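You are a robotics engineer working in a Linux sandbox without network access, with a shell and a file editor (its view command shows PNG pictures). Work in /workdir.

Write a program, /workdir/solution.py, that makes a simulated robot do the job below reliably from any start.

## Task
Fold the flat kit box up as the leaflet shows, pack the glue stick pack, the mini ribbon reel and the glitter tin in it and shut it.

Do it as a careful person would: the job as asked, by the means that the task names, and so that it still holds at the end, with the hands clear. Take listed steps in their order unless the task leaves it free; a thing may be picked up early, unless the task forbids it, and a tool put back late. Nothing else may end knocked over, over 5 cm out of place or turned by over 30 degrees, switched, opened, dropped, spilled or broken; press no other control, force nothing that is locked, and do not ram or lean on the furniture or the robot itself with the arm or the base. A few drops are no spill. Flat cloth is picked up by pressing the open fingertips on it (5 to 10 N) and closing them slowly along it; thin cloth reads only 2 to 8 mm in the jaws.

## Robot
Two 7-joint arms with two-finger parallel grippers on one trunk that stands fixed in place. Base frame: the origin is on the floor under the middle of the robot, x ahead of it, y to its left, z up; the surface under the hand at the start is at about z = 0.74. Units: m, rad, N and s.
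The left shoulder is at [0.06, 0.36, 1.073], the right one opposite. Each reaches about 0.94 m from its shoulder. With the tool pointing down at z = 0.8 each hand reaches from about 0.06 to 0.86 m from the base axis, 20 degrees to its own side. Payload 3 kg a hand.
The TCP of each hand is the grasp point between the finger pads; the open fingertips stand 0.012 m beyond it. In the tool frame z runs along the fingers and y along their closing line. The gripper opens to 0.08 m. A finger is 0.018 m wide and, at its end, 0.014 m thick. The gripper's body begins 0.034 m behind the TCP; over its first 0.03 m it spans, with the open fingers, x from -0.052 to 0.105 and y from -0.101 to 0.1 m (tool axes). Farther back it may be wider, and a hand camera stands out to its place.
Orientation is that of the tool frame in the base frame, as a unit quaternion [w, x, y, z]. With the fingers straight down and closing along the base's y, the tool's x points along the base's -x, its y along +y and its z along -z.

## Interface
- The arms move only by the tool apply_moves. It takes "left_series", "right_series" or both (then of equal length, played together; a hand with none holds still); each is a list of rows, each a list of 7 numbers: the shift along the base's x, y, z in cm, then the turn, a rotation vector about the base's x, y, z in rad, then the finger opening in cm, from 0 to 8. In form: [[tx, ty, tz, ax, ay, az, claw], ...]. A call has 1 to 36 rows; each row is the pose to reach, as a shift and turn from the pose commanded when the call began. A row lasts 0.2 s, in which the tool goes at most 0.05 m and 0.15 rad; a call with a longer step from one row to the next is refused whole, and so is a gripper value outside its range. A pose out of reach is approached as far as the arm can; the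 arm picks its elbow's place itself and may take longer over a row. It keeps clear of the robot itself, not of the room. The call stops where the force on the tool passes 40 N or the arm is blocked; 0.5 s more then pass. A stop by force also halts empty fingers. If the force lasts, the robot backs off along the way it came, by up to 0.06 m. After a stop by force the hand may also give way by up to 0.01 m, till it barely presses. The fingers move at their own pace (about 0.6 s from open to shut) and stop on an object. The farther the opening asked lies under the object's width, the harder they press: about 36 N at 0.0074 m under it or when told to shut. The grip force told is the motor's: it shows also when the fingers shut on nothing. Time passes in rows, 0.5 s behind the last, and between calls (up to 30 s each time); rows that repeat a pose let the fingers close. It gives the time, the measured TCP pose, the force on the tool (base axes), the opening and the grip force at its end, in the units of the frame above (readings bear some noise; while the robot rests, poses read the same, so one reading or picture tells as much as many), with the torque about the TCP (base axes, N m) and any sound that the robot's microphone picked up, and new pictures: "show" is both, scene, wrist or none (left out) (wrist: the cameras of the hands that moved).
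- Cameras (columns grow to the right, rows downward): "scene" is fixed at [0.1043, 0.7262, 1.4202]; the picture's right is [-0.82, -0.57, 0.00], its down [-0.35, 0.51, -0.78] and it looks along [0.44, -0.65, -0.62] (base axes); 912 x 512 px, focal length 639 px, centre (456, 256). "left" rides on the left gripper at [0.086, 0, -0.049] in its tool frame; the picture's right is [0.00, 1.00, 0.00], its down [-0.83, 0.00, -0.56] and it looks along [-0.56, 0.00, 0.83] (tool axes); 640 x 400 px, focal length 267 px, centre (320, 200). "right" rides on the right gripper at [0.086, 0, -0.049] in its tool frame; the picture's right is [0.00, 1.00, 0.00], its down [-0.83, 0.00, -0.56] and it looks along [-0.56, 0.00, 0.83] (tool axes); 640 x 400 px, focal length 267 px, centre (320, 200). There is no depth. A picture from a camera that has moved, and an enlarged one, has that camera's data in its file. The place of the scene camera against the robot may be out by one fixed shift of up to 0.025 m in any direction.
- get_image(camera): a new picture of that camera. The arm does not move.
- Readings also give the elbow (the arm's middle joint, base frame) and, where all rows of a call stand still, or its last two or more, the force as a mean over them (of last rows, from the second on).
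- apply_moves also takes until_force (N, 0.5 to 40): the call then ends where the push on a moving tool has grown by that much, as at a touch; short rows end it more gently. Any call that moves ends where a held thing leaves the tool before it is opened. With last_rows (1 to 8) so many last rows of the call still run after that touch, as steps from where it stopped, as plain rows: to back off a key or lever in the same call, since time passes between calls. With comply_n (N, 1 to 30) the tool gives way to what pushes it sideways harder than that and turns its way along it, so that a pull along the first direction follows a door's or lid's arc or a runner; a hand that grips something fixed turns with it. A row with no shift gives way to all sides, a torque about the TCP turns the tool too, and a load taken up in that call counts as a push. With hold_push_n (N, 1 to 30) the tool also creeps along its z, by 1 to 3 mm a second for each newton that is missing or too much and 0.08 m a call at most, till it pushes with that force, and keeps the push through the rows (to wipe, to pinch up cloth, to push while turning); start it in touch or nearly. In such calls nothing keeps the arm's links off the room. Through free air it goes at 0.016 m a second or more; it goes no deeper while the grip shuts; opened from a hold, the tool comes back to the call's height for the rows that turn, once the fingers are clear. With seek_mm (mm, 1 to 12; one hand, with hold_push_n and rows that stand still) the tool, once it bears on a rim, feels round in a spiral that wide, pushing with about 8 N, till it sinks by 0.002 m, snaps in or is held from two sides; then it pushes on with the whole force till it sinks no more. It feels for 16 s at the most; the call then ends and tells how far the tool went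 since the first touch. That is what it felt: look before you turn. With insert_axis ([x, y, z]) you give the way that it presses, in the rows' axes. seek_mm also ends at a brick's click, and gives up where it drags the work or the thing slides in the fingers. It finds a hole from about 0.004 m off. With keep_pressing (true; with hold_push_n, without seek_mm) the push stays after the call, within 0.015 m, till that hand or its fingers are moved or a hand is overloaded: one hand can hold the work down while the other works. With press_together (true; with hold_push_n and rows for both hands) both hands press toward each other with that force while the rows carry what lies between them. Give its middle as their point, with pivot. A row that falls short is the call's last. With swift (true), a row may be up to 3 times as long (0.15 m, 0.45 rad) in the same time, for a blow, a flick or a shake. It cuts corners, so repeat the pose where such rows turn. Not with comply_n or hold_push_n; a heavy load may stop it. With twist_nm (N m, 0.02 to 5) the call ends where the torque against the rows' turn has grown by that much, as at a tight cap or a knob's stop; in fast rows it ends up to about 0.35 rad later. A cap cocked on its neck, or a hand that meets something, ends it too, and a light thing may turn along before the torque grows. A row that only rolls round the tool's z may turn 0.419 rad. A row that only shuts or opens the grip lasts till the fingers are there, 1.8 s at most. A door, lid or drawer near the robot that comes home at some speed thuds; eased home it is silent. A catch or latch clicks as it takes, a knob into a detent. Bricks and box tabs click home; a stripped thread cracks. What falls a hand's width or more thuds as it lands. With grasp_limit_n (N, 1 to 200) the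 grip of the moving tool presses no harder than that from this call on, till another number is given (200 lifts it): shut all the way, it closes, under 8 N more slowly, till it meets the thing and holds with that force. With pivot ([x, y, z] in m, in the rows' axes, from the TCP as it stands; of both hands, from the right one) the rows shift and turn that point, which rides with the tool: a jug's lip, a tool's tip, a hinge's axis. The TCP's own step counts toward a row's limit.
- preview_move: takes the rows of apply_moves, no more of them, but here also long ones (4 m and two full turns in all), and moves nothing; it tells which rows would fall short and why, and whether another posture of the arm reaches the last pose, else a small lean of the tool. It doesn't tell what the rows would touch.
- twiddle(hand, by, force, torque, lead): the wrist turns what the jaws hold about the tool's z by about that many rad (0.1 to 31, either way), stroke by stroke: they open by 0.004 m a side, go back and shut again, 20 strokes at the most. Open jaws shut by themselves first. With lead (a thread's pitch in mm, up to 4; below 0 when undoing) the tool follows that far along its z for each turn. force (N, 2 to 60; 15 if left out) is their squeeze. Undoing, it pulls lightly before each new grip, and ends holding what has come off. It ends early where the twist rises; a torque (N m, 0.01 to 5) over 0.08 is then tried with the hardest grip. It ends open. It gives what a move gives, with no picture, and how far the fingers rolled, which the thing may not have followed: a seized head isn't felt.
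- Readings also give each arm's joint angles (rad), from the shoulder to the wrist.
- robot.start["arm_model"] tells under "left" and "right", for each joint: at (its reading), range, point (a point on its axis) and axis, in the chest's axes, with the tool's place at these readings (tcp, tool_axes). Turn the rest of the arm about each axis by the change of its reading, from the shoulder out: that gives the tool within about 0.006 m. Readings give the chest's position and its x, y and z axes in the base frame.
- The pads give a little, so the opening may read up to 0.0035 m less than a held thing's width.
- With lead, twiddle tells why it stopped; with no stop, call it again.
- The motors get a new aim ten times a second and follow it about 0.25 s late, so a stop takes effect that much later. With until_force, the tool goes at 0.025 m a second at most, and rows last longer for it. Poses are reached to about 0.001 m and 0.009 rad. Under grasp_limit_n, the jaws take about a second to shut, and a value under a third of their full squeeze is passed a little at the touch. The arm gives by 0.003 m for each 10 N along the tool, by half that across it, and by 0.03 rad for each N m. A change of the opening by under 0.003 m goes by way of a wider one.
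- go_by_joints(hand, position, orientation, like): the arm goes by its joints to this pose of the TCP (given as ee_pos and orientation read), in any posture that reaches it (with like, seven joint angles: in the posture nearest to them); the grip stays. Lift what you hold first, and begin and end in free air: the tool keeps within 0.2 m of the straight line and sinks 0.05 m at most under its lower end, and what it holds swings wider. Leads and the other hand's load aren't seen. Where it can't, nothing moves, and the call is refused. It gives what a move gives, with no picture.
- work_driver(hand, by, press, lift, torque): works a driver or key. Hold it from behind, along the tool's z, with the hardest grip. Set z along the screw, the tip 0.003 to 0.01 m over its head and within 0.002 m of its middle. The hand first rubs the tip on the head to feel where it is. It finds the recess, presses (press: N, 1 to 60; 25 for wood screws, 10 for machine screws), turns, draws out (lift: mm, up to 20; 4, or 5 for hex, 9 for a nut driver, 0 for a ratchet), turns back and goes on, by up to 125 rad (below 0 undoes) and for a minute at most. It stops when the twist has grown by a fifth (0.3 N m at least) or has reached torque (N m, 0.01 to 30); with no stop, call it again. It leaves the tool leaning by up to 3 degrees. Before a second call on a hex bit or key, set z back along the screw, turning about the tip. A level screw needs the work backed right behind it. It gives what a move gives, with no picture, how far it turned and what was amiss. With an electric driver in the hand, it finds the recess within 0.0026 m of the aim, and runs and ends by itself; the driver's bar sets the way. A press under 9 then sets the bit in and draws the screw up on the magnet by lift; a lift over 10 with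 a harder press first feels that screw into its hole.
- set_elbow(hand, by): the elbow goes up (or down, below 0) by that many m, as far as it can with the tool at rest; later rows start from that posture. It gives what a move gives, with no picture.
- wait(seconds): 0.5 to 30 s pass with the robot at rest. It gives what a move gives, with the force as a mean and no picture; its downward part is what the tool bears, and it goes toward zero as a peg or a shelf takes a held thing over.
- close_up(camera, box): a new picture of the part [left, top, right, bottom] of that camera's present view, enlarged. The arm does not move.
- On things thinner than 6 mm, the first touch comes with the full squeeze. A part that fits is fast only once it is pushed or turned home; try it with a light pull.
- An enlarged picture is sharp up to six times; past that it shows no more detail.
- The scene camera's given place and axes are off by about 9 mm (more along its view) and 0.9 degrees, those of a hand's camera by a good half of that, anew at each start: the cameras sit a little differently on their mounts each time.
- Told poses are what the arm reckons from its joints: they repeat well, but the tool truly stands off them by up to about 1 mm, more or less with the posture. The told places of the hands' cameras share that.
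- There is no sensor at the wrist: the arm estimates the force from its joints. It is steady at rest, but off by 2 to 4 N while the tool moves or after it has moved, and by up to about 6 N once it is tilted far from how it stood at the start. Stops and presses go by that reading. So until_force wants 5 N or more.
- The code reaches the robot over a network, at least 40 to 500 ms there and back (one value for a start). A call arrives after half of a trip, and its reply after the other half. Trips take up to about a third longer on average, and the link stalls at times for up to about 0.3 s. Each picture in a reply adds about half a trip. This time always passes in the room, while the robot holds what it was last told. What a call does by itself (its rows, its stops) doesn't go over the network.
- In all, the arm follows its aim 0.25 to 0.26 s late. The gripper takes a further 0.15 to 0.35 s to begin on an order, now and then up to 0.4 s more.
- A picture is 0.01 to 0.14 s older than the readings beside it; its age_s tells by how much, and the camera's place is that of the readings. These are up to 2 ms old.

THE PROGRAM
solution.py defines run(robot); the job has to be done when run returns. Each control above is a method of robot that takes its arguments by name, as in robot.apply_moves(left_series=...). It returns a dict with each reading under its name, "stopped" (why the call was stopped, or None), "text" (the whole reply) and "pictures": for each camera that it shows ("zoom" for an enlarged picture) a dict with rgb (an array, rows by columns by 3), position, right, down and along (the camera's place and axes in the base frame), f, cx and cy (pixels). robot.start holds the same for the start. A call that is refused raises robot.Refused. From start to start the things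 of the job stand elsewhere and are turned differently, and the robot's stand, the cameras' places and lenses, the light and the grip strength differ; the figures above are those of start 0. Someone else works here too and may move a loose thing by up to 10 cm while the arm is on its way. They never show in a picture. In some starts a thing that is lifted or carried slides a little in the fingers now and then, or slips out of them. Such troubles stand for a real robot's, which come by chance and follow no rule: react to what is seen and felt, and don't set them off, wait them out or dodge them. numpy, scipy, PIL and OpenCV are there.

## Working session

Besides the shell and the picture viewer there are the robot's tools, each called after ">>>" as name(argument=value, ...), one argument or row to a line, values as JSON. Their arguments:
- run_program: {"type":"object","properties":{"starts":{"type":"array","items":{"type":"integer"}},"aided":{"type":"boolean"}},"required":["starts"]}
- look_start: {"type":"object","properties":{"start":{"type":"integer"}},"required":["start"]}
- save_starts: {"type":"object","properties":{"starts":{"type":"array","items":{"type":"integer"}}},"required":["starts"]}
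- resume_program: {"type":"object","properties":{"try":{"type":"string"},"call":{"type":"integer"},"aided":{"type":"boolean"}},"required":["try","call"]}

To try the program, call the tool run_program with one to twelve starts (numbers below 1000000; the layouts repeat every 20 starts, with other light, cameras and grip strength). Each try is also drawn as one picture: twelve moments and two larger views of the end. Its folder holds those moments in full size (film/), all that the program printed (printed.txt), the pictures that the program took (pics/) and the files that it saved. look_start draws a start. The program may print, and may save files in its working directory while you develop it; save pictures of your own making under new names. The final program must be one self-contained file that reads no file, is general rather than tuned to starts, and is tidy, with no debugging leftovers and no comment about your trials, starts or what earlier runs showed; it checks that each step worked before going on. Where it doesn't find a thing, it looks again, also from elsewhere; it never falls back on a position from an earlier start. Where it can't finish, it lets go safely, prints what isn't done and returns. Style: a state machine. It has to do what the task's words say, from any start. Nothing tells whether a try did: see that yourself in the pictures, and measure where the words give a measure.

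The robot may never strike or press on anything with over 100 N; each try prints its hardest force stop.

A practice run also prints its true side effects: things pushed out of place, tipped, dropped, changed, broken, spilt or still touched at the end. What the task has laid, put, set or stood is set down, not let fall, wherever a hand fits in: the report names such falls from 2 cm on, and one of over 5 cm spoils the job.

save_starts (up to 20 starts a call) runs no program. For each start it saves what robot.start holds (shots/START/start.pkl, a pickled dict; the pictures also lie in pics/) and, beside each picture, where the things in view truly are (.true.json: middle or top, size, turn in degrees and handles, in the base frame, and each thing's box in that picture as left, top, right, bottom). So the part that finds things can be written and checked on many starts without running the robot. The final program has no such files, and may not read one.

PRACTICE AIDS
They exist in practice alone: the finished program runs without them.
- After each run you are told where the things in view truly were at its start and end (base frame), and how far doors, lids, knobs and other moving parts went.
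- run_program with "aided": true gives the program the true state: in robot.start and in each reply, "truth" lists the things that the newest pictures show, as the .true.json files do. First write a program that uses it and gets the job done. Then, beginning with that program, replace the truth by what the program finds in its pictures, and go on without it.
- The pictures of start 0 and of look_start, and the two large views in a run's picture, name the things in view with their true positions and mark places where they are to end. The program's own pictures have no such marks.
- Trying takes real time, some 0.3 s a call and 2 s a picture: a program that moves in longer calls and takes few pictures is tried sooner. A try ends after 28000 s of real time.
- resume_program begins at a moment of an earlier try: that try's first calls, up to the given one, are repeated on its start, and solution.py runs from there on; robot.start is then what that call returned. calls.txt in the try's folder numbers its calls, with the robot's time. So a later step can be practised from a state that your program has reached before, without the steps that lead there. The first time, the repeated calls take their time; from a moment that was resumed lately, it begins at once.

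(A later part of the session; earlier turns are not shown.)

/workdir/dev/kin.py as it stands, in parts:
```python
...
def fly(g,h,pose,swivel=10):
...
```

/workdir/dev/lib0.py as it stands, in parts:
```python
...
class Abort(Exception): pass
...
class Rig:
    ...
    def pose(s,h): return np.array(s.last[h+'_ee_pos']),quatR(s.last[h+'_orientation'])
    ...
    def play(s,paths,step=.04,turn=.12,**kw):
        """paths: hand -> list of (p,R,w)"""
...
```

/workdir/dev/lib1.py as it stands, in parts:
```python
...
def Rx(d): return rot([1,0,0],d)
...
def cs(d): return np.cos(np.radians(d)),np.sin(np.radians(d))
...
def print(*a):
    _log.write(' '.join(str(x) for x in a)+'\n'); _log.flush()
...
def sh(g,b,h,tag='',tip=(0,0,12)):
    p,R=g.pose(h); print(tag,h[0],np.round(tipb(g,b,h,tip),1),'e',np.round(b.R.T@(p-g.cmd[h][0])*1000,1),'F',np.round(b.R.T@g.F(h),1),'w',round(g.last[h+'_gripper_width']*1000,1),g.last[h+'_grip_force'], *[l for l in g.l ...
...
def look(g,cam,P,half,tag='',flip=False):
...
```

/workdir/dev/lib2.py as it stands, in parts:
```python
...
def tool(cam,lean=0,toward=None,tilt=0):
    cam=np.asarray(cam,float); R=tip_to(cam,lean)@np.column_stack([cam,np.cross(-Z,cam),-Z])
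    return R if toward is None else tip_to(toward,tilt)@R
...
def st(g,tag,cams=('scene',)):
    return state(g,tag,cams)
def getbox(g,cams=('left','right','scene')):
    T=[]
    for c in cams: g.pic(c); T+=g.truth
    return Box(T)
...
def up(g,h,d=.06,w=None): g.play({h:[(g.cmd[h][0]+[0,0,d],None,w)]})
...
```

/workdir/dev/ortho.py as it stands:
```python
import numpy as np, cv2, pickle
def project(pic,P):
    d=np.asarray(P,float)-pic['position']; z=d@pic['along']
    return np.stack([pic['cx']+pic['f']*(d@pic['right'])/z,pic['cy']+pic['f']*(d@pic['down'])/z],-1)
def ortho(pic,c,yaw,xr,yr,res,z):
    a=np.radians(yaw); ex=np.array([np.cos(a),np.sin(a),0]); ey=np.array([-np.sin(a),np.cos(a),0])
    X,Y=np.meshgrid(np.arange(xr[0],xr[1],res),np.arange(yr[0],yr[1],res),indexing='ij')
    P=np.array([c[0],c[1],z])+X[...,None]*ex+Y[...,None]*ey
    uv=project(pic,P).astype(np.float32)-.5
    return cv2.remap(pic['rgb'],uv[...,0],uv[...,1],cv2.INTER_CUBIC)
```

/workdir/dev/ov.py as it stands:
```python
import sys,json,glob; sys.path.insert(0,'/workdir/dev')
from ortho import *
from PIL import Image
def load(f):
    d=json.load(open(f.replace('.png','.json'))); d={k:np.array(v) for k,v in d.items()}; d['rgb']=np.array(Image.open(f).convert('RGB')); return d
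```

View /workdir/start0/pics/000_scene.png

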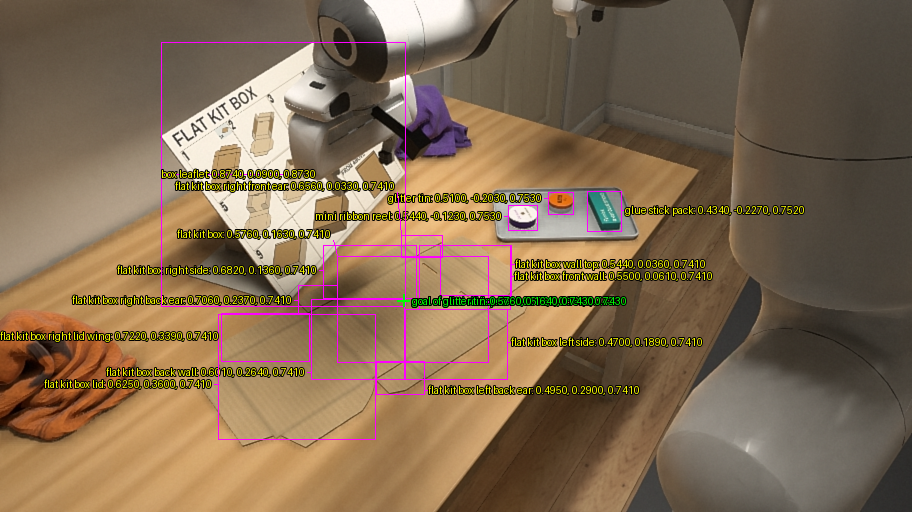

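View /workdir/runs/047_start1/sheet.png

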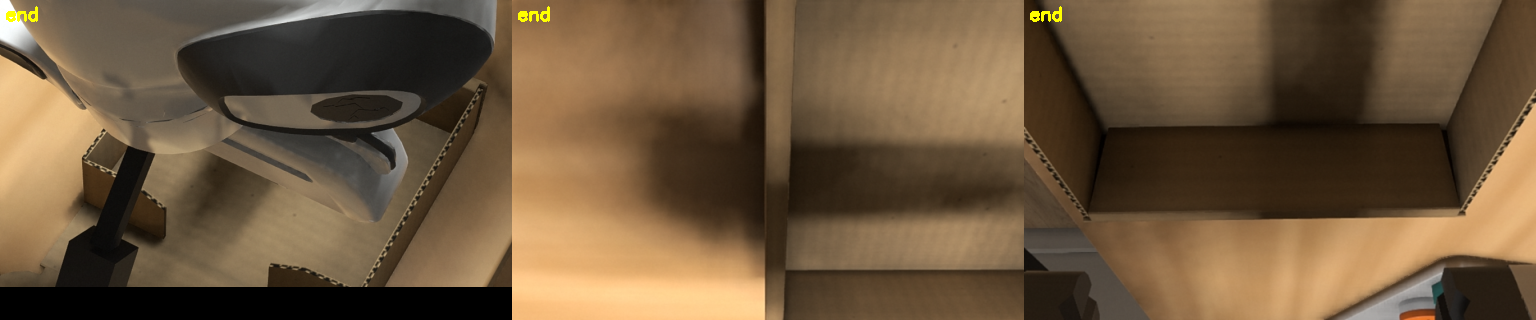

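```bash
cd /workdir; ls -t pics | head -40; ls runs/00[1-4]*/ | head -60; python3 - <<E
import json,glob
for f in glob.glob('shots/1/pics/*scene*.true.json'):
    d=json.load(open(f))
    for t in d['things']: print(t)
    print({k:v for k,v in d.items() if k!='things'})
E
```

```text
tmp.png
layouts.png
a.png
b.png
m18.png
m12.png
m6.png
m0.png
runs/002_start7/:
calls.txt
film
film.png
pics
printed.txt
solution.py

runs/003_start4/:
calls.txt
film
film.png
leaf.pkl
leaf.png
leaf0.pkl
leaf0.png
leaf1.pkl
leaf1.png
leaf2.pkl
leaf2.png
leaf3.pkl
leaf3.png
leaf4.pkl
leaf4.png
pics
printed.txt
solution.py
top0.pkl
top0.png
top0a.pkl
top0a.png
top0b.pkl
top0b.png
top1.pkl
top1.png
top1a.pkl
top1a.png
top1b.pkl
top1b.png
top2.pkl
top2.png
top2a.pkl
top2a.png
top2b.pkl
top2b.png

runs/004_start7/:
calls.txt
film
film.png
pics
printed.txt
s0.pkl
s0.png
s1.pkl
s1.png
s2.pkl
s2.png
s3.pkl
s3.png
{'name': 'flat kit box', 'centre': [0.463, 0.198, 0.741], 'size': [0.173, 0.163, 0.003], 'yaw': -1.0, 'tilt': 0, 'foot_top_z': [0.74, 0.743], 'box': [416, 210, 563, 328]}
{'name': 'glue stick pack', 'centre': [0.617, -0.156, 0.752], 'size': [0.104, 0.034, 0.017], 'yaw': 163.0, 'tilt': 0, 'foot_top_z': [0.744, 0.761], 'box': [486, 84, 535, 123]}
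{'name': 'flat kit box inside', 'top': [0.463, 0.2, 0.743], 'size': [0.146, 0.126], 'yaw': -1.0}
{'name': 'mini ribbon reel', 'centre': [0.581, -0.303, 0.753], 'size': [0.052, 0.052, 0.018], 'yaw': 174.0, 'tilt': 0, 'foot_top_z': [0.744, 0.762], 'box': [546, 57, 573, 80]}
{'name': 'glitter tin', 'centre': [0.567, -0.217, 0.753], 'size': [0.046, 0.046, 0.018], 'yaw': 149.0, 'tilt': 0, 'foot_top_z': [0.744, 0.762], 'box': [535, 83, 560, 104]}
{'name': 'box leaflet', 'centre': [0.797, 0.219, 0.873], 'size': [0.42, 0.193, 0.265], 'yaw': -96.0, 'tilt': 0, 'foot_top_z': [0.74, 1.005], 'box': [126, 30, 434, 303]}
{'name': 'order tray', 'centre': [0.59, -0.226, 0.746], 'size': [0.16, 0.25, 0.012], 'yaw': 159.0, 'tilt': 0, 'foot_top_z': [0.74, 0.752], 'box': [468, 48, 609, 137]}
{'name': 'flat kit box right side', 'centre': [0.572, 0.197, 0.741], 'moves': 'turns', 'axis': [-0.01, -1.0, 0.0], 'pivot': [0.549, 0.198, 0.741], 'now': 0.0, 'shut_open': [90.0, 0.0], 'box': [393, 201, 469, 276]}
{'name': 'flat kit box right back ear', 'centre': [0.572, 0.301, 0.741], 'handles': [[0.568, 0.32, 0.741]], 'moves': 'turns', 'axis': [1.0, -0.01, 0.0], 'pivot': [0.573, 0.276, 0.741], 'now': 0.0, 'shut_open': [90.0, 0.0], 'box': [380, 264, 415, 299]}
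{'name': 'flat kit box right front ear', 'centre': [0.57, 0.091, 0.741], 'handles': [[0.566, 0.068, 0.741]], 'moves': 'turns', 'axis': [-1.0, 0.01, 0.0], 'pivot': [0.571, 0.119, 0.741], 'now': -0.0, 'shut_open': [90.0, 0.0], 'box': [448, 182, 485, 210]}
{'name': 'flat kit box back wall', 'centre': [0.464, 0.303, 0.741], 'moves': 'turns', 'axis': [1.0, -0.01, 0.0], 'pivot': [0.463, 0.28, 0.741], 'now': -0.0, 'shut_open': [90.0, 0.0], 'box': [399, 277, 513, 351]}
{'name': 'flat kit box front wall', 'centre': [0.461, 0.094, 0.741], 'moves': 'turns', 'axis': [-1.0, 0.01, 0.0], 'pivot': [0.462, 0.117, 0.741], 'now': -0.0, 'shut_open': [90.0, 0.0], 'box': [470, 193, 575, 252]}
{'name': 'flat kit box right lid wing', 'centre': [0.564, 0.404, 0.741], 'handles': [[0.576, 0.414, 0.741]], 'moves': 'turns', 'axis': [-0.01, -1.0, 0.0], 'pivot': [0.547, 0.401, 0.741], 'now': 0.0, 'shut_open': [90.0, 0.0], 'box': [328, 301, 399, 374]}
{'name': 'flat kit box wall top', 'centre': [0.461, 0.068, 0.741], 'moves': 'turns', 'axis': [-1.0, 0.01, 0.0], 'pivot': [0.461, 0.072, 0.741], 'now': -0.0, 'shut_open': [90.0, 0.0], 'box': [485, 191, 574, 232]}
{'name': 'flat kit box inner wall', 'centre': [0.461, 0.043, 0.741], 'handles': [[0.461, 0.029, 0.741]], 'moves': 'turns', 'axis': [-1.0, 0.01, 0.0], 'pivot': [0.461, 0.065, 0.741], 'now': -0.0, 'shut_open': [90.0, 0.0], 'box': [487, 177, 584, 230]}
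{'name': 'purple t-shirt', 'centre': [0.832, -0.255, 0.776], 'corners': [[0.727, -0.307, 0.745], [0.804, -0.346, 0.753], [0.935, -0.194, 0.746], [0.85, -0.158, 0.751]], 'top_z': 0.865, 'own_corners': [[0.832, -0.175, 0.742], [0.843, -0.248, 0.742], [0.74, -0.302, 0.741], [0.915, -0.2, 0.741]], 'lies_open': 0.19, 'neck': [0.819, -0.337, 0.745], 'box': [391, 0, 498, 70]}
{'time_s': 0.0}
```

View /workdir/runs/003_start4/leaf.png

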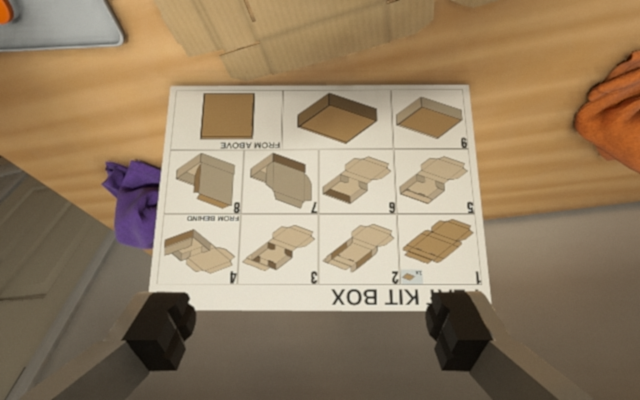

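View /workdir/pics/layouts.png

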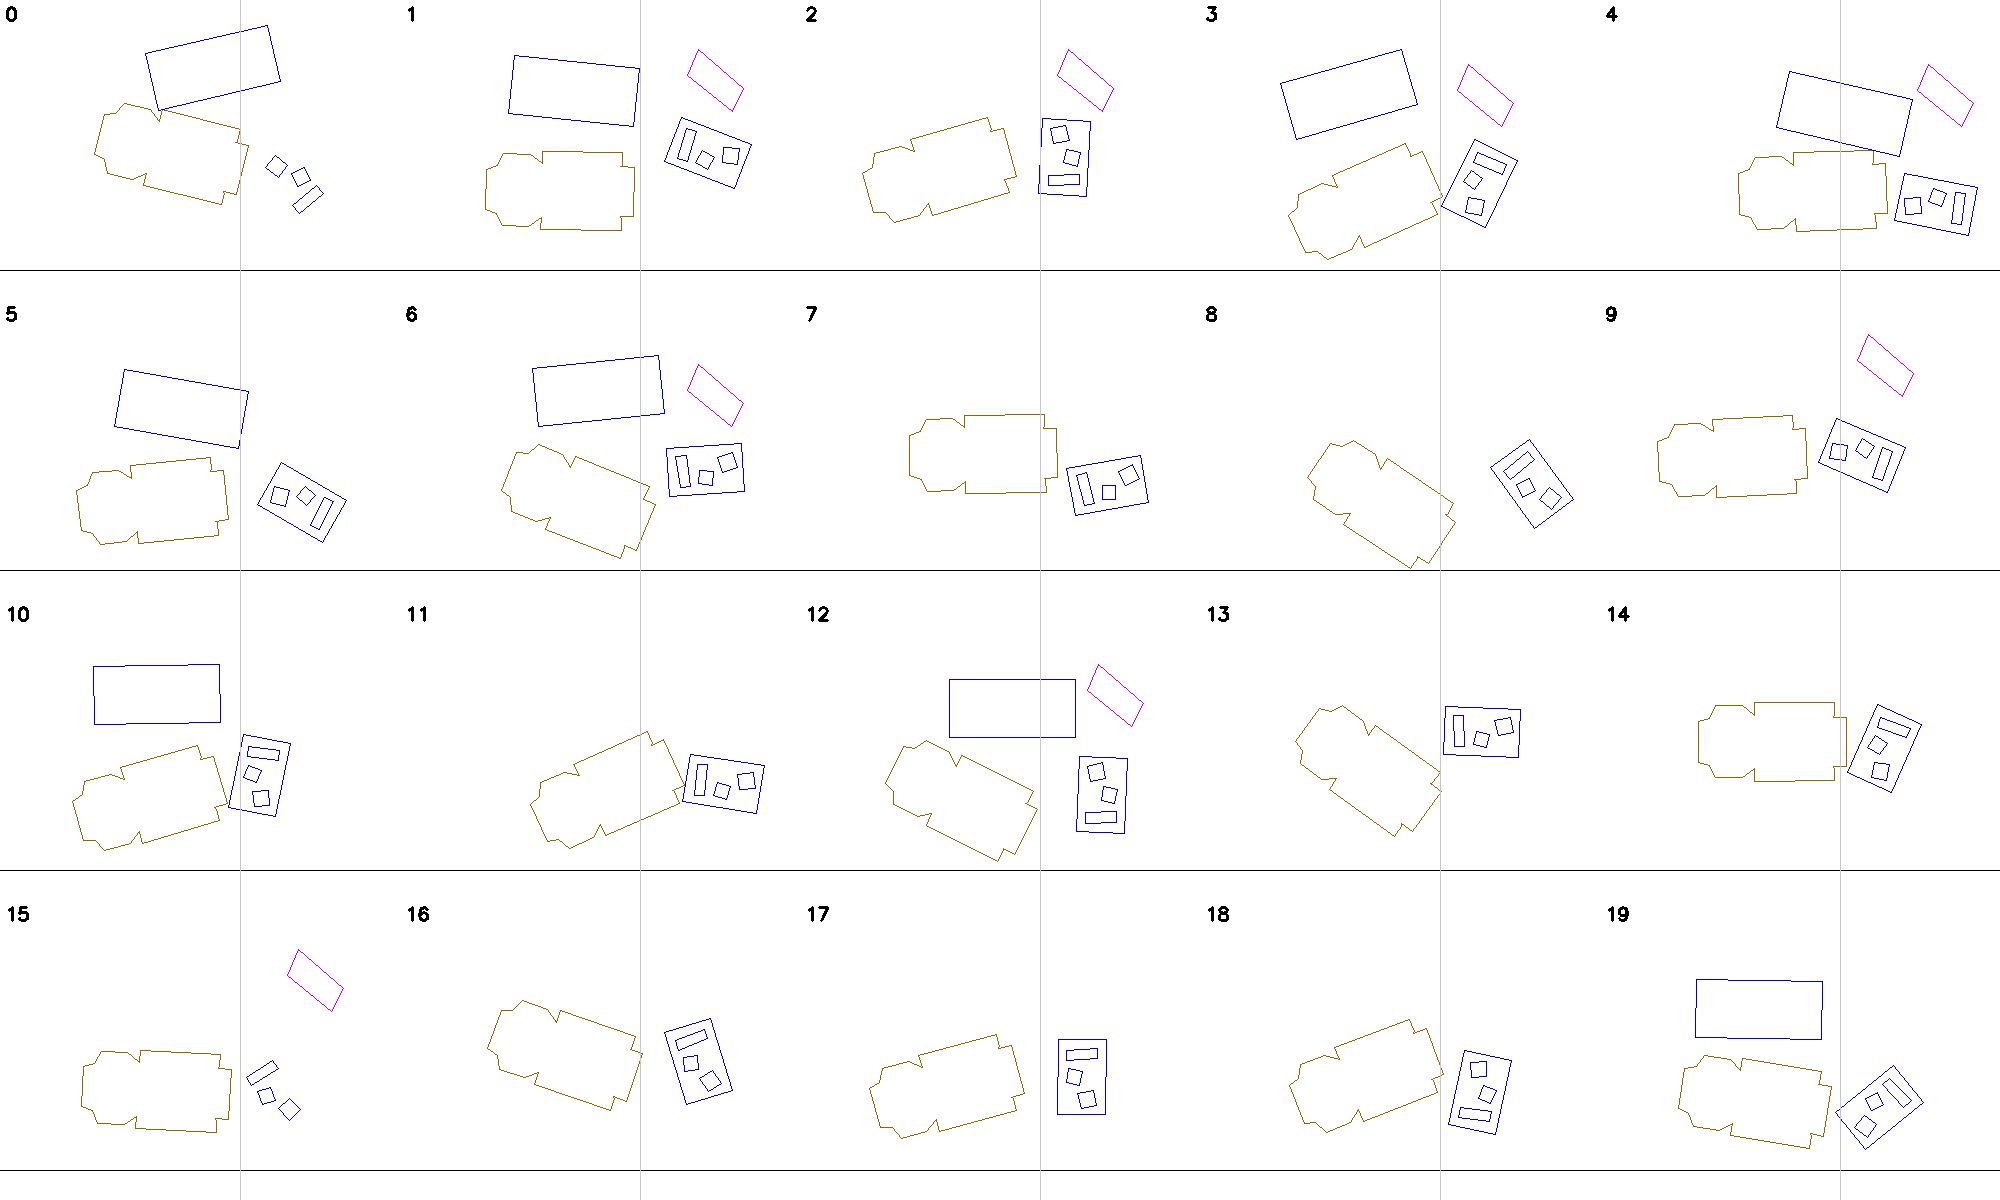

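```bash
cd /workdir; python3 - <<E
from PIL import Image
ims=[Image.open(f'runs/003_start4/leaf{i}.png').rotate(180) for i in range(5)]
print([i.size for i in ims])
W=Image.new('RGB',(1920,800))
for k,i in enumerate(ims): W.paste(i.resize((640,400)),(640*(k%3),400*(k//3)))
W.save('pics/tmp.png')
E
```

```text
[(640, 400), (640, 400), (640, 400), (640, 400), (640, 400)]
```

View /workdir/pics/tmp.png

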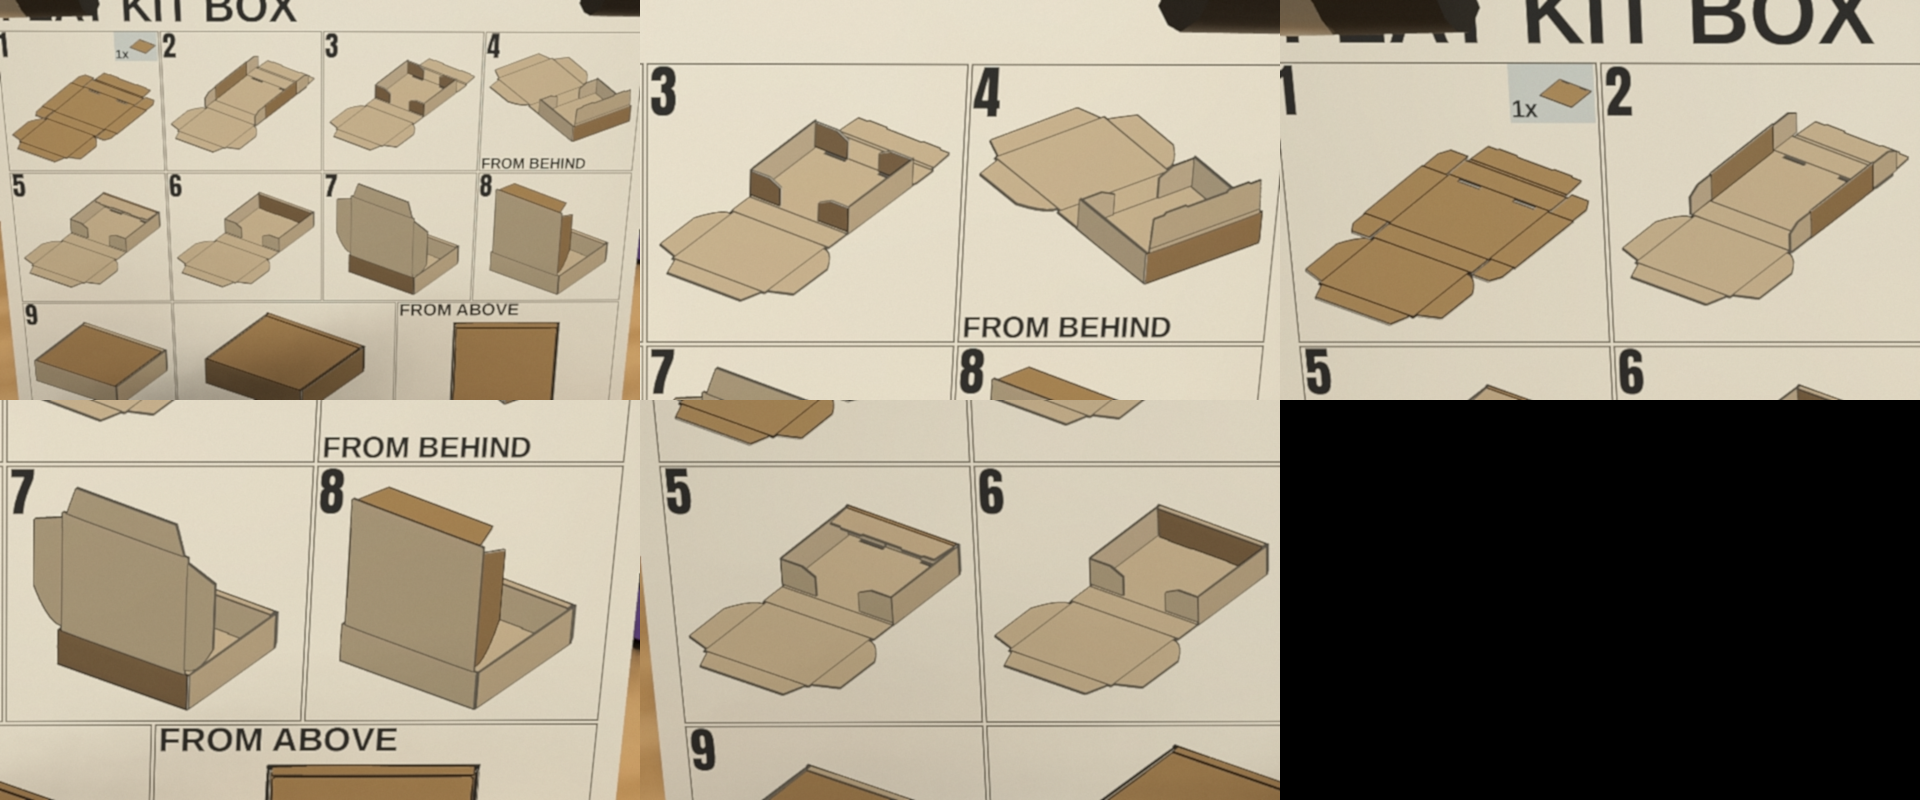

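```bash
cd /workdir; grep -h -A1 ' sq ' runs/0[34]*/log.txt | cut -c1-150 | tail -24; python3 - <<E
import json,glob
seen=set()
for f in glob.glob('shots/0/pics/*.true.json'):
    d=json.load(open(f))
    for t in d['things']:
        if t['name'] not in seen and ('lid' in t['name']): seen.add(t['name']); print(t)
E
python3 -c "
import pickle
s=pickle.load(open('/workdir/shots/1/start.pkl','rb')); print(s['arm_model']['left']['range'],s['arm_model']['right']['range']); print(s.keys())"
```

```text
--
## sq [0.427, 0.199, 0.742] 0.0 0 L=91 R=90 lf=-3 lb=-3 rb=165 F=0 T=-0 I=-0 B=0 Lid=-0 rw=0
## rest [0.427, 0.2, 0.742] 1.0 0 L=91 R=67 lf=-3 rf=-1 lb=-3 rb=89 F=0 T=-0 I=-0 B=0 rw=0
--
## sq [0.427, 0.2, 0.742] 1.0 0 L=91 R=67 lf=-3 lb=166 rb=89 F=0 T=-0 I=-0 B=0 Lid=-0 lw=0
## rest [0.427, 0.2, 0.742] 1.0 0 L=91 R=67 lf=-3 rf=-1 lb=90 rb=89 F=0 T=-0 I=-0 B=0 Lid=-0 lw=0 rw=0
--
## sq [0.423, 0.201, 0.741] 1.0 0 L=75 R=91 lf=-3 rf=165 lb=90 rb=89 F=0 T=-0 I=-0 B=0 Lid=-0 lw=0 rw=0
## rest [0.423, 0.201, 0.741] 1.0 0 L=75 R=66 lf=-3 rf=91 lb=90 rb=89 F=0 T=-0 I=-0 B=0 Lid=-0 lw=0 rw=0
--
## sq [0.423, 0.201, 0.741] 1.0 0 L=88 R=66 lf=166 rf=91 lb=90 rb=89 F=0 T=-0 I=-0 B=0 Lid=-0 lw=0 rw=0
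## rest [0.423, 0.201, 0.741] 1.0 0 L=68 R=66 lf=90 rf=91 lb=90 rb=89 F=0 T=-0 I=-0 B=0 Lid=-0 lw=0 rw=0
--
## 41 sq t0 L=91 R=92 lf=-3 lb=-3 rb=168 F=0 T=-0 I=-0 B=0 Lid=-0 rw=0
## 43 rest t0 L=91 R=78 lf=-3 lb=-3 rb=91 F=0 T=-0 I=-0 B=0 Lid=-0 rw=0
--
## 49 sq t0 L=91 R=78 lf=-3 lb=166 rb=91 F=0 T=-0 I=-0 B=0 Lid=-0 lw=1
## 51 rest t0 L=91 R=78 lf=-3 rf=-5 lb=88 rb=91 F=0 T=-0 I=-0 B=0 Lid=-0 lw=1 rw=0
--
## 71 sq t0 L=75 R=89 lf=-3 rf=162 lb=88 rb=91 F=0 T=-0 I=-0 B=0 Lid=-0 lw=1 rw=0 fl=0
## 73 rest t0 L=75 R=78 lf=-3 rf=91 lb=88 rb=91 F=0 T=-0 I=-0 B=0 Lid=-0 lw=1 rw=0 fl=0
--
## 98 sq t0 L=91 R=78 lf=168 rf=91 lb=88 rb=91 F=0 T=-0 I=-0 B=0 Lid=-0 lw=1 rw=0 fl=0
## 100 rest t0 L=75 R=78 lf=91 rf=91 lb=88 rb=91 F=0 T=-0 I=-0 B=0 Lid=-0 lw=1 rw=0 fl=0
{'name': 'flat kit box lid', 'centre': [0.625, 0.36, 0.741], 'moves': 'turns', 'axis': [0.97, -0.24, 0.0], 'pivot': [0.606, 0.285, 0.741], 'now': 0.0, 'shut_open': [90.0, 0.0], 'box': [218, 314, 375, 439]}
{'name': 'flat kit box right lid wing', 'centre': [0.722, 0.339, 0.741], 'handles': [[0.736, 0.346, 0.741]], 'moves': 'turns', 'axis': [-0.24, -0.97, 0.0], 'pivot': [0.704, 0.34, 0.741], 'now': 0.0, 'shut_open': [90.0, 0.0], 'box': [221, 313, 309, 361]}
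[[-2.86234, 2.86234], [-1.72788, 1.72788], [-2.86234, 2.86234], [0.10472, 3.03687], [-2.86234, 2.86234], [-0.57596, 3.12414], [-3.64774, 2.07694]] [[-2.86234, 2.86234], [-1.72788, 1.72788], [-2.86234, 2.86234], [0.10472, 3.03687], [-2.86234, 2.86234], [-0.57596, 3.12414], [-3.64774, 2.07694]]
dict_keys(['stopped', 'text', 'time', 'left_ee_pos', 'left_orientation', 'left_contact_force', 'left_wrist_torque', 'left_gripper_width', 'left_grip_force', 'left_joint angles', 'left_elbow', 'right_ee_pos', 'right_orientation', 'right_contact_force', 'right_wrist_torque', 'right_gripper_width', 'right_grip_force', 'right_joint angles', 'right_elbow', 'chest position', 'chest axes', 'pictures', 'arm_model'])
```

```bash
cd /workdir; python3 - <<E
import sys; sys.path.insert(0,'dev')
from ov import *
from scipy.spatial.transform import Rotation as Rot
s=pickle.load(open('shots/1/start.pkl','rb'))
pic=s['pictures']['right']; pic={k:np.array(v) for k,v in pic.items()}
q=s['right_orientation']; R=Rot.from_quat([q[1],q[2],q[3],q[0]]).as_matrix(); p=np.array(s['right_ee_pos'])
Zs,Ys=np.meshgrid(np.arange(-45,20,.125),np.arange(0,110,.125),indexing='ij')
P=p+np.stack([Zs*0+9,Ys,Zs],-1)/1000@R.T
uv=project(pic,P).astype(np.float32)-.5
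im=cv2.remap(pic['rgb'],uv[...,0],uv[...,1],cv2.INTER_CUBIC)
im=(255*(im/255.)**.6).astype(np.uint8)
for y in range(0,110,10): cv2.line(im,(y*8,0),(y*8,520),(0,255,255),1); cv2.putText(im,str(y),(y*8+2,12),0,.45,(255,255,0),1)
for h in range(0,60,10): r=int((12-h+45)*8); cv2.line(im,(0,r),(880,r),(0,255,255),1); cv2.putText(im,str(h),(2,r-2),0,.45,(255,255,0),1)
o=np.zeros((520,880+640,3),np.uint8); o[:,:880]=im; o[:400,880:]=pic['rgb']
Image.fromarray(o).save('pics/tmp.png')
E
```

```text
(no output)
```

View /workdir/pics/tmp.png

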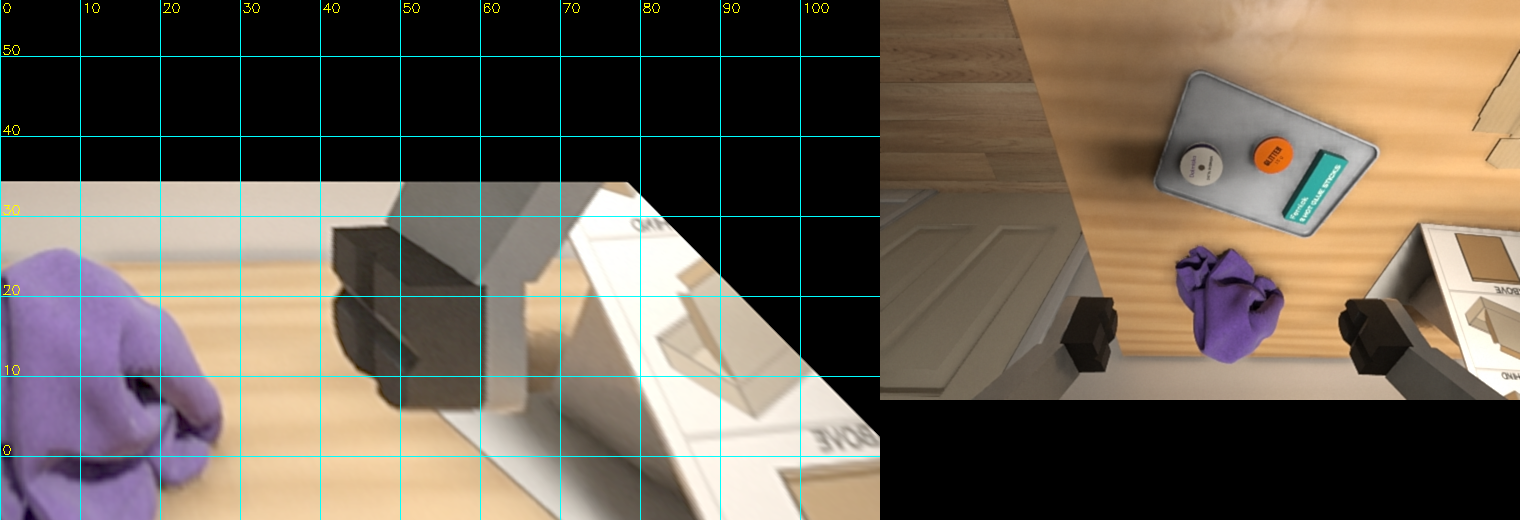

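```bash
cd /workdir; cat >> dev/lib2.py <<'E'

def hinged(b,o,deg,pose):
    R=b.R@Rx(deg)@b.R.T; c=b.P(*o); return (c+R@(pose[0]-c),R@pose[1],pose[2])
BH=np.array([0,81.5,1.5])
def mv(g,b,h,*path,step=.01,tag='p',cams=None,**kw):
    for k in range(3):
        g.play({h:list(path)},step=step,**kw)
        if 'left the tool' not in str(g.last['stopped']): break
    sh(g,b,h,tag); st(g,'',cams or (h,))
    if g.last['stopped'] and 'until_force' not in kw: raise Abort()
def anchor(g,b,h='right',z=20):
    P=lambda z,w: b.pose((0,-78,z),tool(-X,0),(0,0,12),w)
    fly(g,h,P(120,30)); g.play({h:[P(z,30),P(z,0),(None,),(None,)]}); sh(g,b,h,'anchor')
def press(g,h,n=20): g.play({h:[(None,)]*6},hold_push_n=n,keep_pressing=True,insert_axis=[0,0,-1])
def backwall(g,b):
    def P(a,lean,k=20,out=0):
        c,s=cs(a); E=BH+(234.5+out)*np.array([0,c,s])+1.5*np.array([0,s,-c]); c,s=cs(max(a,90-lean))
        return b.pose(E-k*np.array([0,c,s]),tool(Y,lean),(-8.5,0,12),30)
    fly(g,'left',b.pose((0,360,130),tool(Y,30),(-8.5,0,12),30))
    p0=tuple(g.cmd['right'])
    mv(g,b,'right',hinged(b,(0,-83,0),6.5,p0),(None,),tag='tilted',cams=('left',))
    mv(g,b,'left',P(7.5,30,out=20),P(7.5,30,out=2),P(10,30),step=.02)
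    mv(g,b,'right',p0,cams=('left',)); press(g,'right')
    mv(g,b,'left',P(15,35),P(20,42),P(25,45))
    mv(g,b,'left',*[P(a,45) for a in range(30,91,10)],(None,),step=.02)
    mv(g,b,'left',*[P(a,45) for a in range(80,39,-10)],P(36,45,out=40),step=.02)
def tuck(g,b,h,o,u,L,cam,beta0,h0=27,top=175):
    o=np.array([*o,1.5]); u=np.array([*u,0.]); arm=o[1]-81.5
    def T(x,z,t,w,hh,finger):
        R=tool(cam,0,u,t); sg=np.sign(R[:,1]@u)*finger
        return hinged(b,BH,np.degrees(np.arcsin(hh/arm)),b.pose(o+x*u+z*Z,R,(0,sg*w/2,12),w))
    def W(th,hh,c=15,gap=0):
        cc,s=cs(th); v=np.array([L*cc+1.5*s+8,L*s-1.5*cc-1.5]); n=np.linalg.norm(v)
        t=np.degrees(np.arcsin(c/n)-np.arctan2(v[1],v[0]))
        return T(-8,1.5+max(0,-14*cs(t)[1]),t,np.sqrt(n*n-c*c)+gap,hh,-1)
    def A(th,t,w,r=29):
        cc,s=cs(th); E=np.array([L*cc+1.5*s,L*s-1.5*cc])
        if th<90-t: q=E-(L-r)*np.array(cs(t)[::-1])
        else: q=np.array([r*cc+1.5*s,r*s-1.5*cc])
        return T(q[0],q[1],t,w,0,1)
    H=lambda a: arm*cs(a)[1]
    first=W(0,H(beta0),gap=12); fly(g,h,(first[0]+[0,0,.04],first[1],first[2]))
    mv(g,b,h,*[W(0,H(a),gap=12) for a in np.linspace(beta0,12,5)],W(0,h0,gap=12),step=.02,tag='down')
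    mv(g,b,h,W(0,h0),W(5,h0*.9),W(10,h0*.8),W(20,h0*.5),step=.003)
    mv(g,b,h,W(30,h0*.2),W(40,1),step=.003)
    mv(g,b,h,A(50,-10,45,24),A(60,-8,55,25),A(75,-8,65,27),A(90,-8,70),step=.004)
    mv(g,b,h,*[A(a,-8,70) for a in range(100,151,10)],A(160,-5,70),A(top,0,70),(None,),step=.004,tag='flat')
    mv(g,b,h,*[A(a,0,70,34) for a in (160,140,120,100,80)],step=.01,tag='back')
    up(g,h,.1); st(g,'rest',(h,))
E
cat > dev/p20.py <<'E'
def main(robot):
    g=Rig(robot); b=getbox(g); g.cmd['left'][2]=.058
    anchor(g,b); b=getbox(g)
    backwall(g,b)
    look(g,'scene',b.P(0,120,60),.3,'B')
    b=getbox(g)
    tuck(g,b,'left',(0,279),(0,1),37,-X,52)
    look(g,'scene',b.P(0,120,60),.3,'flap')
E
dev/mk dev/p20.py
```

```text
(no output)
```

>>> resume_program(
  try="047_start1",
  call=258,
  aided=true,
)

```text
start 1: the program ran to its end; ended at 412 s after 47 calls; force stops 0; side effects: kit box front is still touched; kit box inner is still touched; picture: runs/048_start1/film.png
truly, at the start (base frame, m): flat kit box middle [0.463, 0.198, 0.741], turned -1.0 degrees; glue stick pack middle [0.617, -0.156, 0.752], turned 163.0 degrees; flat kit box inside top [0.463, 0.2, 0.743], turned -1.0 degrees; mini ribbon reel middle [0.581, -0.303, 0.753], turned 174.0 degrees; glitter tin middle [0.567, -0.217, 0.753], turned 149.0 degrees; box leaflet middle [0.797, 0.219, 0.873], turned -96.0 degrees; order tray middle [0.59, -0.226, 0.746], turned 159.0 degrees; flat kit box right side middle [0.572, 0.197, 0.741], turned to 0.0 degrees (shut 90.0, open 0.0); flat kit box right back ear middle [0.572, 0.301, 0.741], turned to 0.0 degrees (shut 90.0, open 0.0); flat kit box right front ear middle [0.57, 0.091, 0.741], turned to -0.0 degrees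 (shut 90.0, open 0.0); flat kit box back wall middle [0.464, 0.303, 0.741], turned to -0.0 degrees (shut 90.0, open 0.0); flat kit box front wall middle [0.461, 0.094, 0.741], turned to -0.0 degrees (shut 90.0, open 0.0); flat kit box right lid wing middle [0.564, 0.404, 0.741], turned to 0.0 degrees (shut 90.0, open 0.0); flat kit box wall top middle [0.461, 0.068, 0.741], turned to -0.0 degrees (shut 90.0, open 0.0); flat kit box inner wall middle [0.461, 0.043, 0.741], turned to -0.0 degrees (shut 90.0, open 0.0); purple t-shirt middle [0.832, -0.255, 0.776], its own corners (two of the hem, then the upper outer ends) [[0.832, -0.175, 0.742], [0.843, -0.248, 0.742], [0.74, -0.302, 0.741], [0.915, -0.2, 0.741]], the middle of its top edge [0.819, -0.337, 0.745], 19% lying open
truly, at the end (base frame, m): flat kit box middle [0.427, 0.201, 0.741], turned 1.0 degrees; glue stick pack middle [0.617, -0.156, 0.752], turned 163.0 degrees; flat kit box inside top [0.427, 0.203, 0.743], turned 1.0 degrees; mini ribbon reel middle [0.581, -0.303, 0.753], turned 174.0 degrees; flat kit box front wall middle [0.429, 0.12, 0.764], turned to 90.0 degrees (shut 90.0, open 0.0); flat kit box inner wall middle [0.429, 0.126, 0.764], turned to 87.4 degrees (shut 90.0, open 0.0); flat kit box wall top middle [0.429, 0.123, 0.786], turned to 93.2 degrees (shut 90.0, open 0.0); flat kit box left front ear middle [0.371, 0.122, 0.764], turned to 89.6 degrees (shut 90.0, open 0.0); flat kit box lid flap middle [0.421, 0.478, 0.779], turned to 91.3 degrees (shut 90.0, open 0.0); flat kit box left side middle [0.341, 0.199, 0.764], turned to 90.7 degrees (shut 90.0, open 0.0); flat kit box right side middle [0.513, 0.203, 0.764], turned to 90.7 degrees (shut 90.0, open 0.0); flat kit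 box lid middle [0.423, 0.404, 0.752], turned to 3.4 degrees (shut 90.0, open 0.0); flat kit box right back ear middle [0.486, 0.281, 0.764], turned to 90.6 degrees (shut 90.0, open 0.0); flat kit box left back ear middle [0.365, 0.279, 0.764], turned to 88.4 degrees (shut 90.0, open 0.0); flat kit box right lid wing middle [0.522, 0.409, 0.753], turned to 0.1 degrees (shut 90.0, open 0.0); flat kit box left lid wing middle [0.323, 0.405, 0.753], turned to 0.7 degrees (shut 90.0, open 0.0)
truly, parts that move: flat kit box right side turns from 90 (shut) to 0 (open) degrees: 0 at the start, 0 to 91.5 on the way, 90.7 at the end; flat kit box right back ear turns from 90 (shut) to 0 (open) degrees: 0 at the start, 0 to 91.2 on the way, 90.6 at the end; flat kit box right front ear turns from 90 (shut) to 0 (open) degrees: -0 at the start, -0 to 90 on the way, 89.8 at the end; flat kit box back wall turns from 90 (shut) to 0 (open) degrees: -0 at the start, -1.9 to 70.2 on the way, 2.9 at the end; flat kit box front wall turns from 90 (shut) to 0 (open) degrees: -0 at the start, -0 to 90.7 on the way, 90 at the end; flat kit box right lid wing turns from 90 (shut) to 0 (open) degrees: 0 at the start, 0 to 0.1 on the way, 0.1 at the end; flat kit box wall top turns from 90 (shut) to 0 (open) degrees: -0 at the start, -0 to 93.6 on the way, 93.2 at the end; flat kit box inner wall turns from 90 (shut) to 0 (open) degrees: -0 at the start, -0 to 105.1 on the way, 87.4 at the end
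```

```bash
cd /workdir; dev/lg
```

```text
anchor r [-0. -77.6 19.5] e [-0. 0.4 -0.5] F [-1. -0.4 0.6] w 9.4 38.8
tilted r [0.1 -81.3 20.1] e [0.1 -0.1 -0.3] F [-0.2 0.5 0.5] w 9.2 39.0 ## 13 t6 L=91 R=91 lb=88 F=90 T=93 I=87 B=-2
p l [0.1 311.7 19.5] e [0. 1.6 0.3] F [0.2 2.8 -0.1] w 30.2 0.1 ## 15 t6 L=91 R=91 F=90 T=93 I=88
p r [-0.2 -80.6 19.5] e [-0.3 -1.8 -0.5] F [-0.4 -1.3 -0.8] w 9.2 39.4 ## 17 t0 L=91 R=91 F=90 T=93 I=88 Lid=5
p l [-0.3 287.1 79.6] e [-0.3 0.6 0.5] F [3. 3.3 0.4] w 30.2 0.2 ## 20 t0 L=91 R=91 F=90 T=93 I=88 Lid=14 fl=2
p l [-0.4 88.8 209.7] e [-0.5 -0.2 -0.3] F [2.6 1.7 -0.5] w 30.2 0.4 ## 22 t0 L=91 R=91 F=90 T=93 I=88 B=70 Lid=24 fl=2
p l [-1.1 296.5 142.1] e [-1.1 0.2 0.6] F [1.5 0.7 -0.2] w 30.2 0.0 ## 24 t0 L=91 R=91 lb=88 F=90 T=93 I=88 Lid=9 fl=2 ## 26 B t0 L=91 R=91 F=90 T=93 I=88 B=26 Lid=9 fl=2
down l [0.1 295.1 21.8] e [0.1 -0.2 0.2] F [1.2 -0.2 0.2] w 54.2 0.0 ## 33 t0 L=91 R=91 F=90 T=93 I=88 B=5 Lid=4
p l [0.2 292.6 15.9] e [0.1 1.3 1.1] F [1.7 4.9 1.7] w 42.8 1.9 ## 35 t0 L=91 R=91 F=90 T=93 I=88 Lid=6 fl=17
p l [0.1 293.9 10.1] e [0. 3.2 0.6] F [-0.5 7. 2.9] w 40.8 4.0 ## 37 t0 L=91 R=91 F=90 T=93 I=88 fl=30
p l [-0.1 247.3 26.4] e [-0. 0.3 0.7] F [0.4 2. 0.9] w 70.5 1.0 ## 39 t0 L=91 R=91 F=90 T=93 I=88 fl=90
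flat l [0. 215.5 7.3] e [-0. 0.2 1.8] F [-1.2 -0.5 5.1] w 70.2 0.6 ## 41 t0 L=91 R=91 F=90 T=93 I=87 fl=172
back l [-0.1 251.9 35.6] e [-0.1 0. 0.9] F [0.9 -0.5 -1.1] w 69.9 0.0 ## 43 t0 L=91 R=91 F=90 T=93 I=87 B=3 Lid=3 fl=91 ## 45 rest t0 L=91 R=91 lb=88 F=90 T=93 I=87 Lid=3 fl=91 ## 47 flap t0 L=91 R=91 lb=88 F=90 T=93 I=87 Lid=3 fl=91
305 412.1 s close_up
```

```bash
cd /workdir; python3 - <<'E'
s=open('dev/lib2.py').read()
s=s.replace("def tuck(g,b,h,o,u,L,cam,beta0,h0=27,top=175):","def tuck(g,b,h,o,u,L,cam,beta0,h0=27,top=175,tilt=0):")
s=s.replace("""    first=W(0,H(beta0),gap=12); fly""","""    p0=b.pose((0,-78,20),tool(-X,0),(0,0,12),0)
    if tilt: g.play({'right':[hinged(b,(0,-83,0),tilt,p0),(None,)]})
    first=W(0,H(beta0),gap=12); fly""")
s=s.replace("""    mv(g,b,h,W(30,h0*.2),W(40,1),step=.003)""","""    if tilt: g.play({'right':[p0]}); press(g,'right')
    mv(g,b,h,W(30,h0*.2),W(40,1),step=.003)""")
open('dev/lib2.py','w').write(s)
E
cat > dev/p21.py <<'E'
def main(robot):
    g=Rig(robot); b=getbox(g); g.cmd['left'][2]=.07
    tuck(g,b,'left',(-82,225),(-1,0),38,Y,20,tilt=4)
    b=getbox(g)
    tuck(g,b,'left',(82,225),(1,0),38,Y,20,tilt=4)
    look(g,'scene',b.P(0,120,60),.3,'wings')
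E
dev/mk dev/p21.py
```

```text
(no output)
```

>>> resume_program(
  try="048_start1",
  call=305,
  aided=true,
)

```text
start 1: the program ran to its end; ended at 415 s after 5 calls; force stops 0; side effects: kit box front is still touched; kit box inner is still touched; picture: runs/049_start1/film.png
truly, at the start (base frame, m): flat kit box middle [0.463, 0.198, 0.741], turned -1.0 degrees; glue stick pack middle [0.617, -0.156, 0.752], turned 163.0 degrees; flat kit box inside top [0.463, 0.2, 0.743], turned -1.0 degrees; mini ribbon reel middle [0.581, -0.303, 0.753], turned 174.0 degrees; glitter tin middle [0.567, -0.217, 0.753], turned 149.0 degrees; box leaflet middle [0.797, 0.219, 0.873], turned -96.0 degrees; order tray middle [0.59, -0.226, 0.746], turned 159.0 degrees; flat kit box right side middle [0.572, 0.197, 0.741], turned to 0.0 degrees (shut 90.0, open 0.0); flat kit box right back ear middle [0.572, 0.301, 0.741], turned to 0.0 degrees (shut 90.0, open 0.0); flat kit box right front ear middle [0.57, 0.091, 0.741], turned to -0.0 degrees (shut 90.0, open 0.0); flat kit box back wall middle [0.464, 0.303, 0.741], turned to -0.0 degrees (shut 90.0, open 0.0); flat kit box front wall middle [0.461, 0.094, 0.741], turned to -0.0 degrees (shut 90.0, open 0.0); flat kit box right lid wing middle [0.564, 0.404, 0.741], turned to 0.0 degrees (shut 90.0, open 0.0); flat kit box wall top middle [0.461, 0.068, 0.741], turned to -0.0 degrees (shut 90.0, open 0.0); flat kit box inner wall middle [0.461, 0.043, 0.741], turned to -0.0 degrees (shut 90.0, open 0.0); purple t-shirt middle [0.832, -0.255, 0.776], its own corners (two of the hem, then the upper outer ends) [[0.832, -0.175, 0.742], [0.843, -0.248, 0.742], [0.74, -0.302, 0.741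], [0.915, -0.2, 0.741]], the middle of its top edge [0.819, -0.337, 0.745], 19% lying open
truly, at the end (base frame, m): flat kit box middle [0.427, 0.201, 0.746], turned 1.0 degrees; glue stick pack middle [0.617, -0.156, 0.752], turned 163.0 degrees; flat kit box inside top [0.427, 0.203, 0.747], turned 1.0 degrees; flat kit box front wall middle [0.429, 0.118, 0.764], turned to 89.5 degrees (shut 90.0, open 0.0); flat kit box inner wall middle [0.429, 0.125, 0.764], turned to 87.4 degrees (shut 90.0, open 0.0); flat kit box wall top middle [0.429, 0.12, 0.786], turned to 93.2 degrees (shut 90.0, open 0.0); flat kit box left front ear middle [0.371, 0.12, 0.764], turned to 89.6 degrees (shut 90.0, open 0.0); flat kit box lid flap middle [0.422, 0.475, 0.799], turned to 91.3 degrees (shut 90.0, open 0.0); flat kit box left side middle [0.341, 0.198, 0.769], turned to 90.7 degrees (shut 90.0, open 0.0); flat kit box right side middle [0.514, 0.202, 0.769], turned to 90.7 degrees (shut 90.0, open 0.0); flat kit box lid middle [0.423, 0.403, 0.768], turned to 3.4 degrees (shut 90.0, open 0.0); flat kit box right lid wing middle [0.522, 0.408, 0.769], turned to 0.1 degrees (shut 90.0, open 0.0); flat kit box left lid wing middle [0.324, 0.404, 0.769], turned to 0.7 degrees (shut 90.0, open 0.0); flat kit box right back ear middle [0.486, 0.279, 0.772], turned to 90.6 degrees (shut 90.0, open 0.0); flat kit box left back ear middle [0.365, 0.277, 0.772], turned to 88.4 degrees (shut 90.0, open 0.0); flat kit box back wall middle [0.425, 0.305, 0.753], turned to 3.1 degrees (shut 90.0, open 0.0)
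truly, parts that move: flat kit box right side turns from 90 (shut) to 0 (open) degrees: 0 at the start, 0 to 90.9 on the way, 90.7 at the end; flat kit box right back ear turns from 90 (shut) to 0 (open) degrees: 0 at the start, 0 to 90.9 on the way, 90.6 at the end; flat kit box right front ear turns from 90 (shut) to 0 (open) degrees: -0 at the start, -0 to 90 on the way, 89.6 at the end; flat kit box back wall turns from 90 (shut) to 0 (open) degrees: -0 at the start, -1.9 to 3.1 on the way, 3.1 at the end; flat kit box front wall turns from 90 (shut) to 0 (open) degrees: -0 at the start, -0 to 90.5 on the way, 89.5 at the end; flat kit box right lid wing turns from 90 (shut) to 0 (open) degrees: 0 at the start, 0 to 0.1 on the way, 0.1 at the end; flat kit box wall top turns from 90 (shut) to 0 (open) degrees: -0 at the start, -0 to 93.4 on the way, 93.2 at the end; flat kit box inner wall turns from 90 (shut) to 0 (open) degrees: -0 at the start, -0 to 87.7 on the way, 87.4 at the end
```

```bash
cd /workdir; sed -i 's/ s\/ e \\\[0/ s\/ (L|R|F|T|I)=(8[5-9]|9[0-5])\\b\/\/g; s\/ e \\[0/' dev/lg; cat dev/lg; dev/lg
```

```text
#!/bin/bash
cd /workdir; cut -c1-${1:-190} $(dev/last)log.txt | grep -v '^fly' | sed -E 's/ (lf|rf|lb|rb|F|T|I|B|Lid|lw|rw|fl)=-?[01]\b//g; s/ (lf|rf|lb|rb)=(89|9[0-3])\b//g; s/ (L|R|F|T|I)=(8[5-9]|9[0-5])\b//g; s/ e \[0. 0. 0.\]//; s/\[ +/[/g; s/ +/ /g' | grep -v "^ *$" | awk '/^##/{printf " %s",$0;next}{printf "\n%s",$0}END{print ""}'; tail -1 $(dev/last)calls.txt; tail -5 $(dev/last)printed.txt | cut -c1-250

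IK err 0.547911911132577
REFUSED left it found no way there; nothing moved
ABORT
309 414.3 s apply_moves
```

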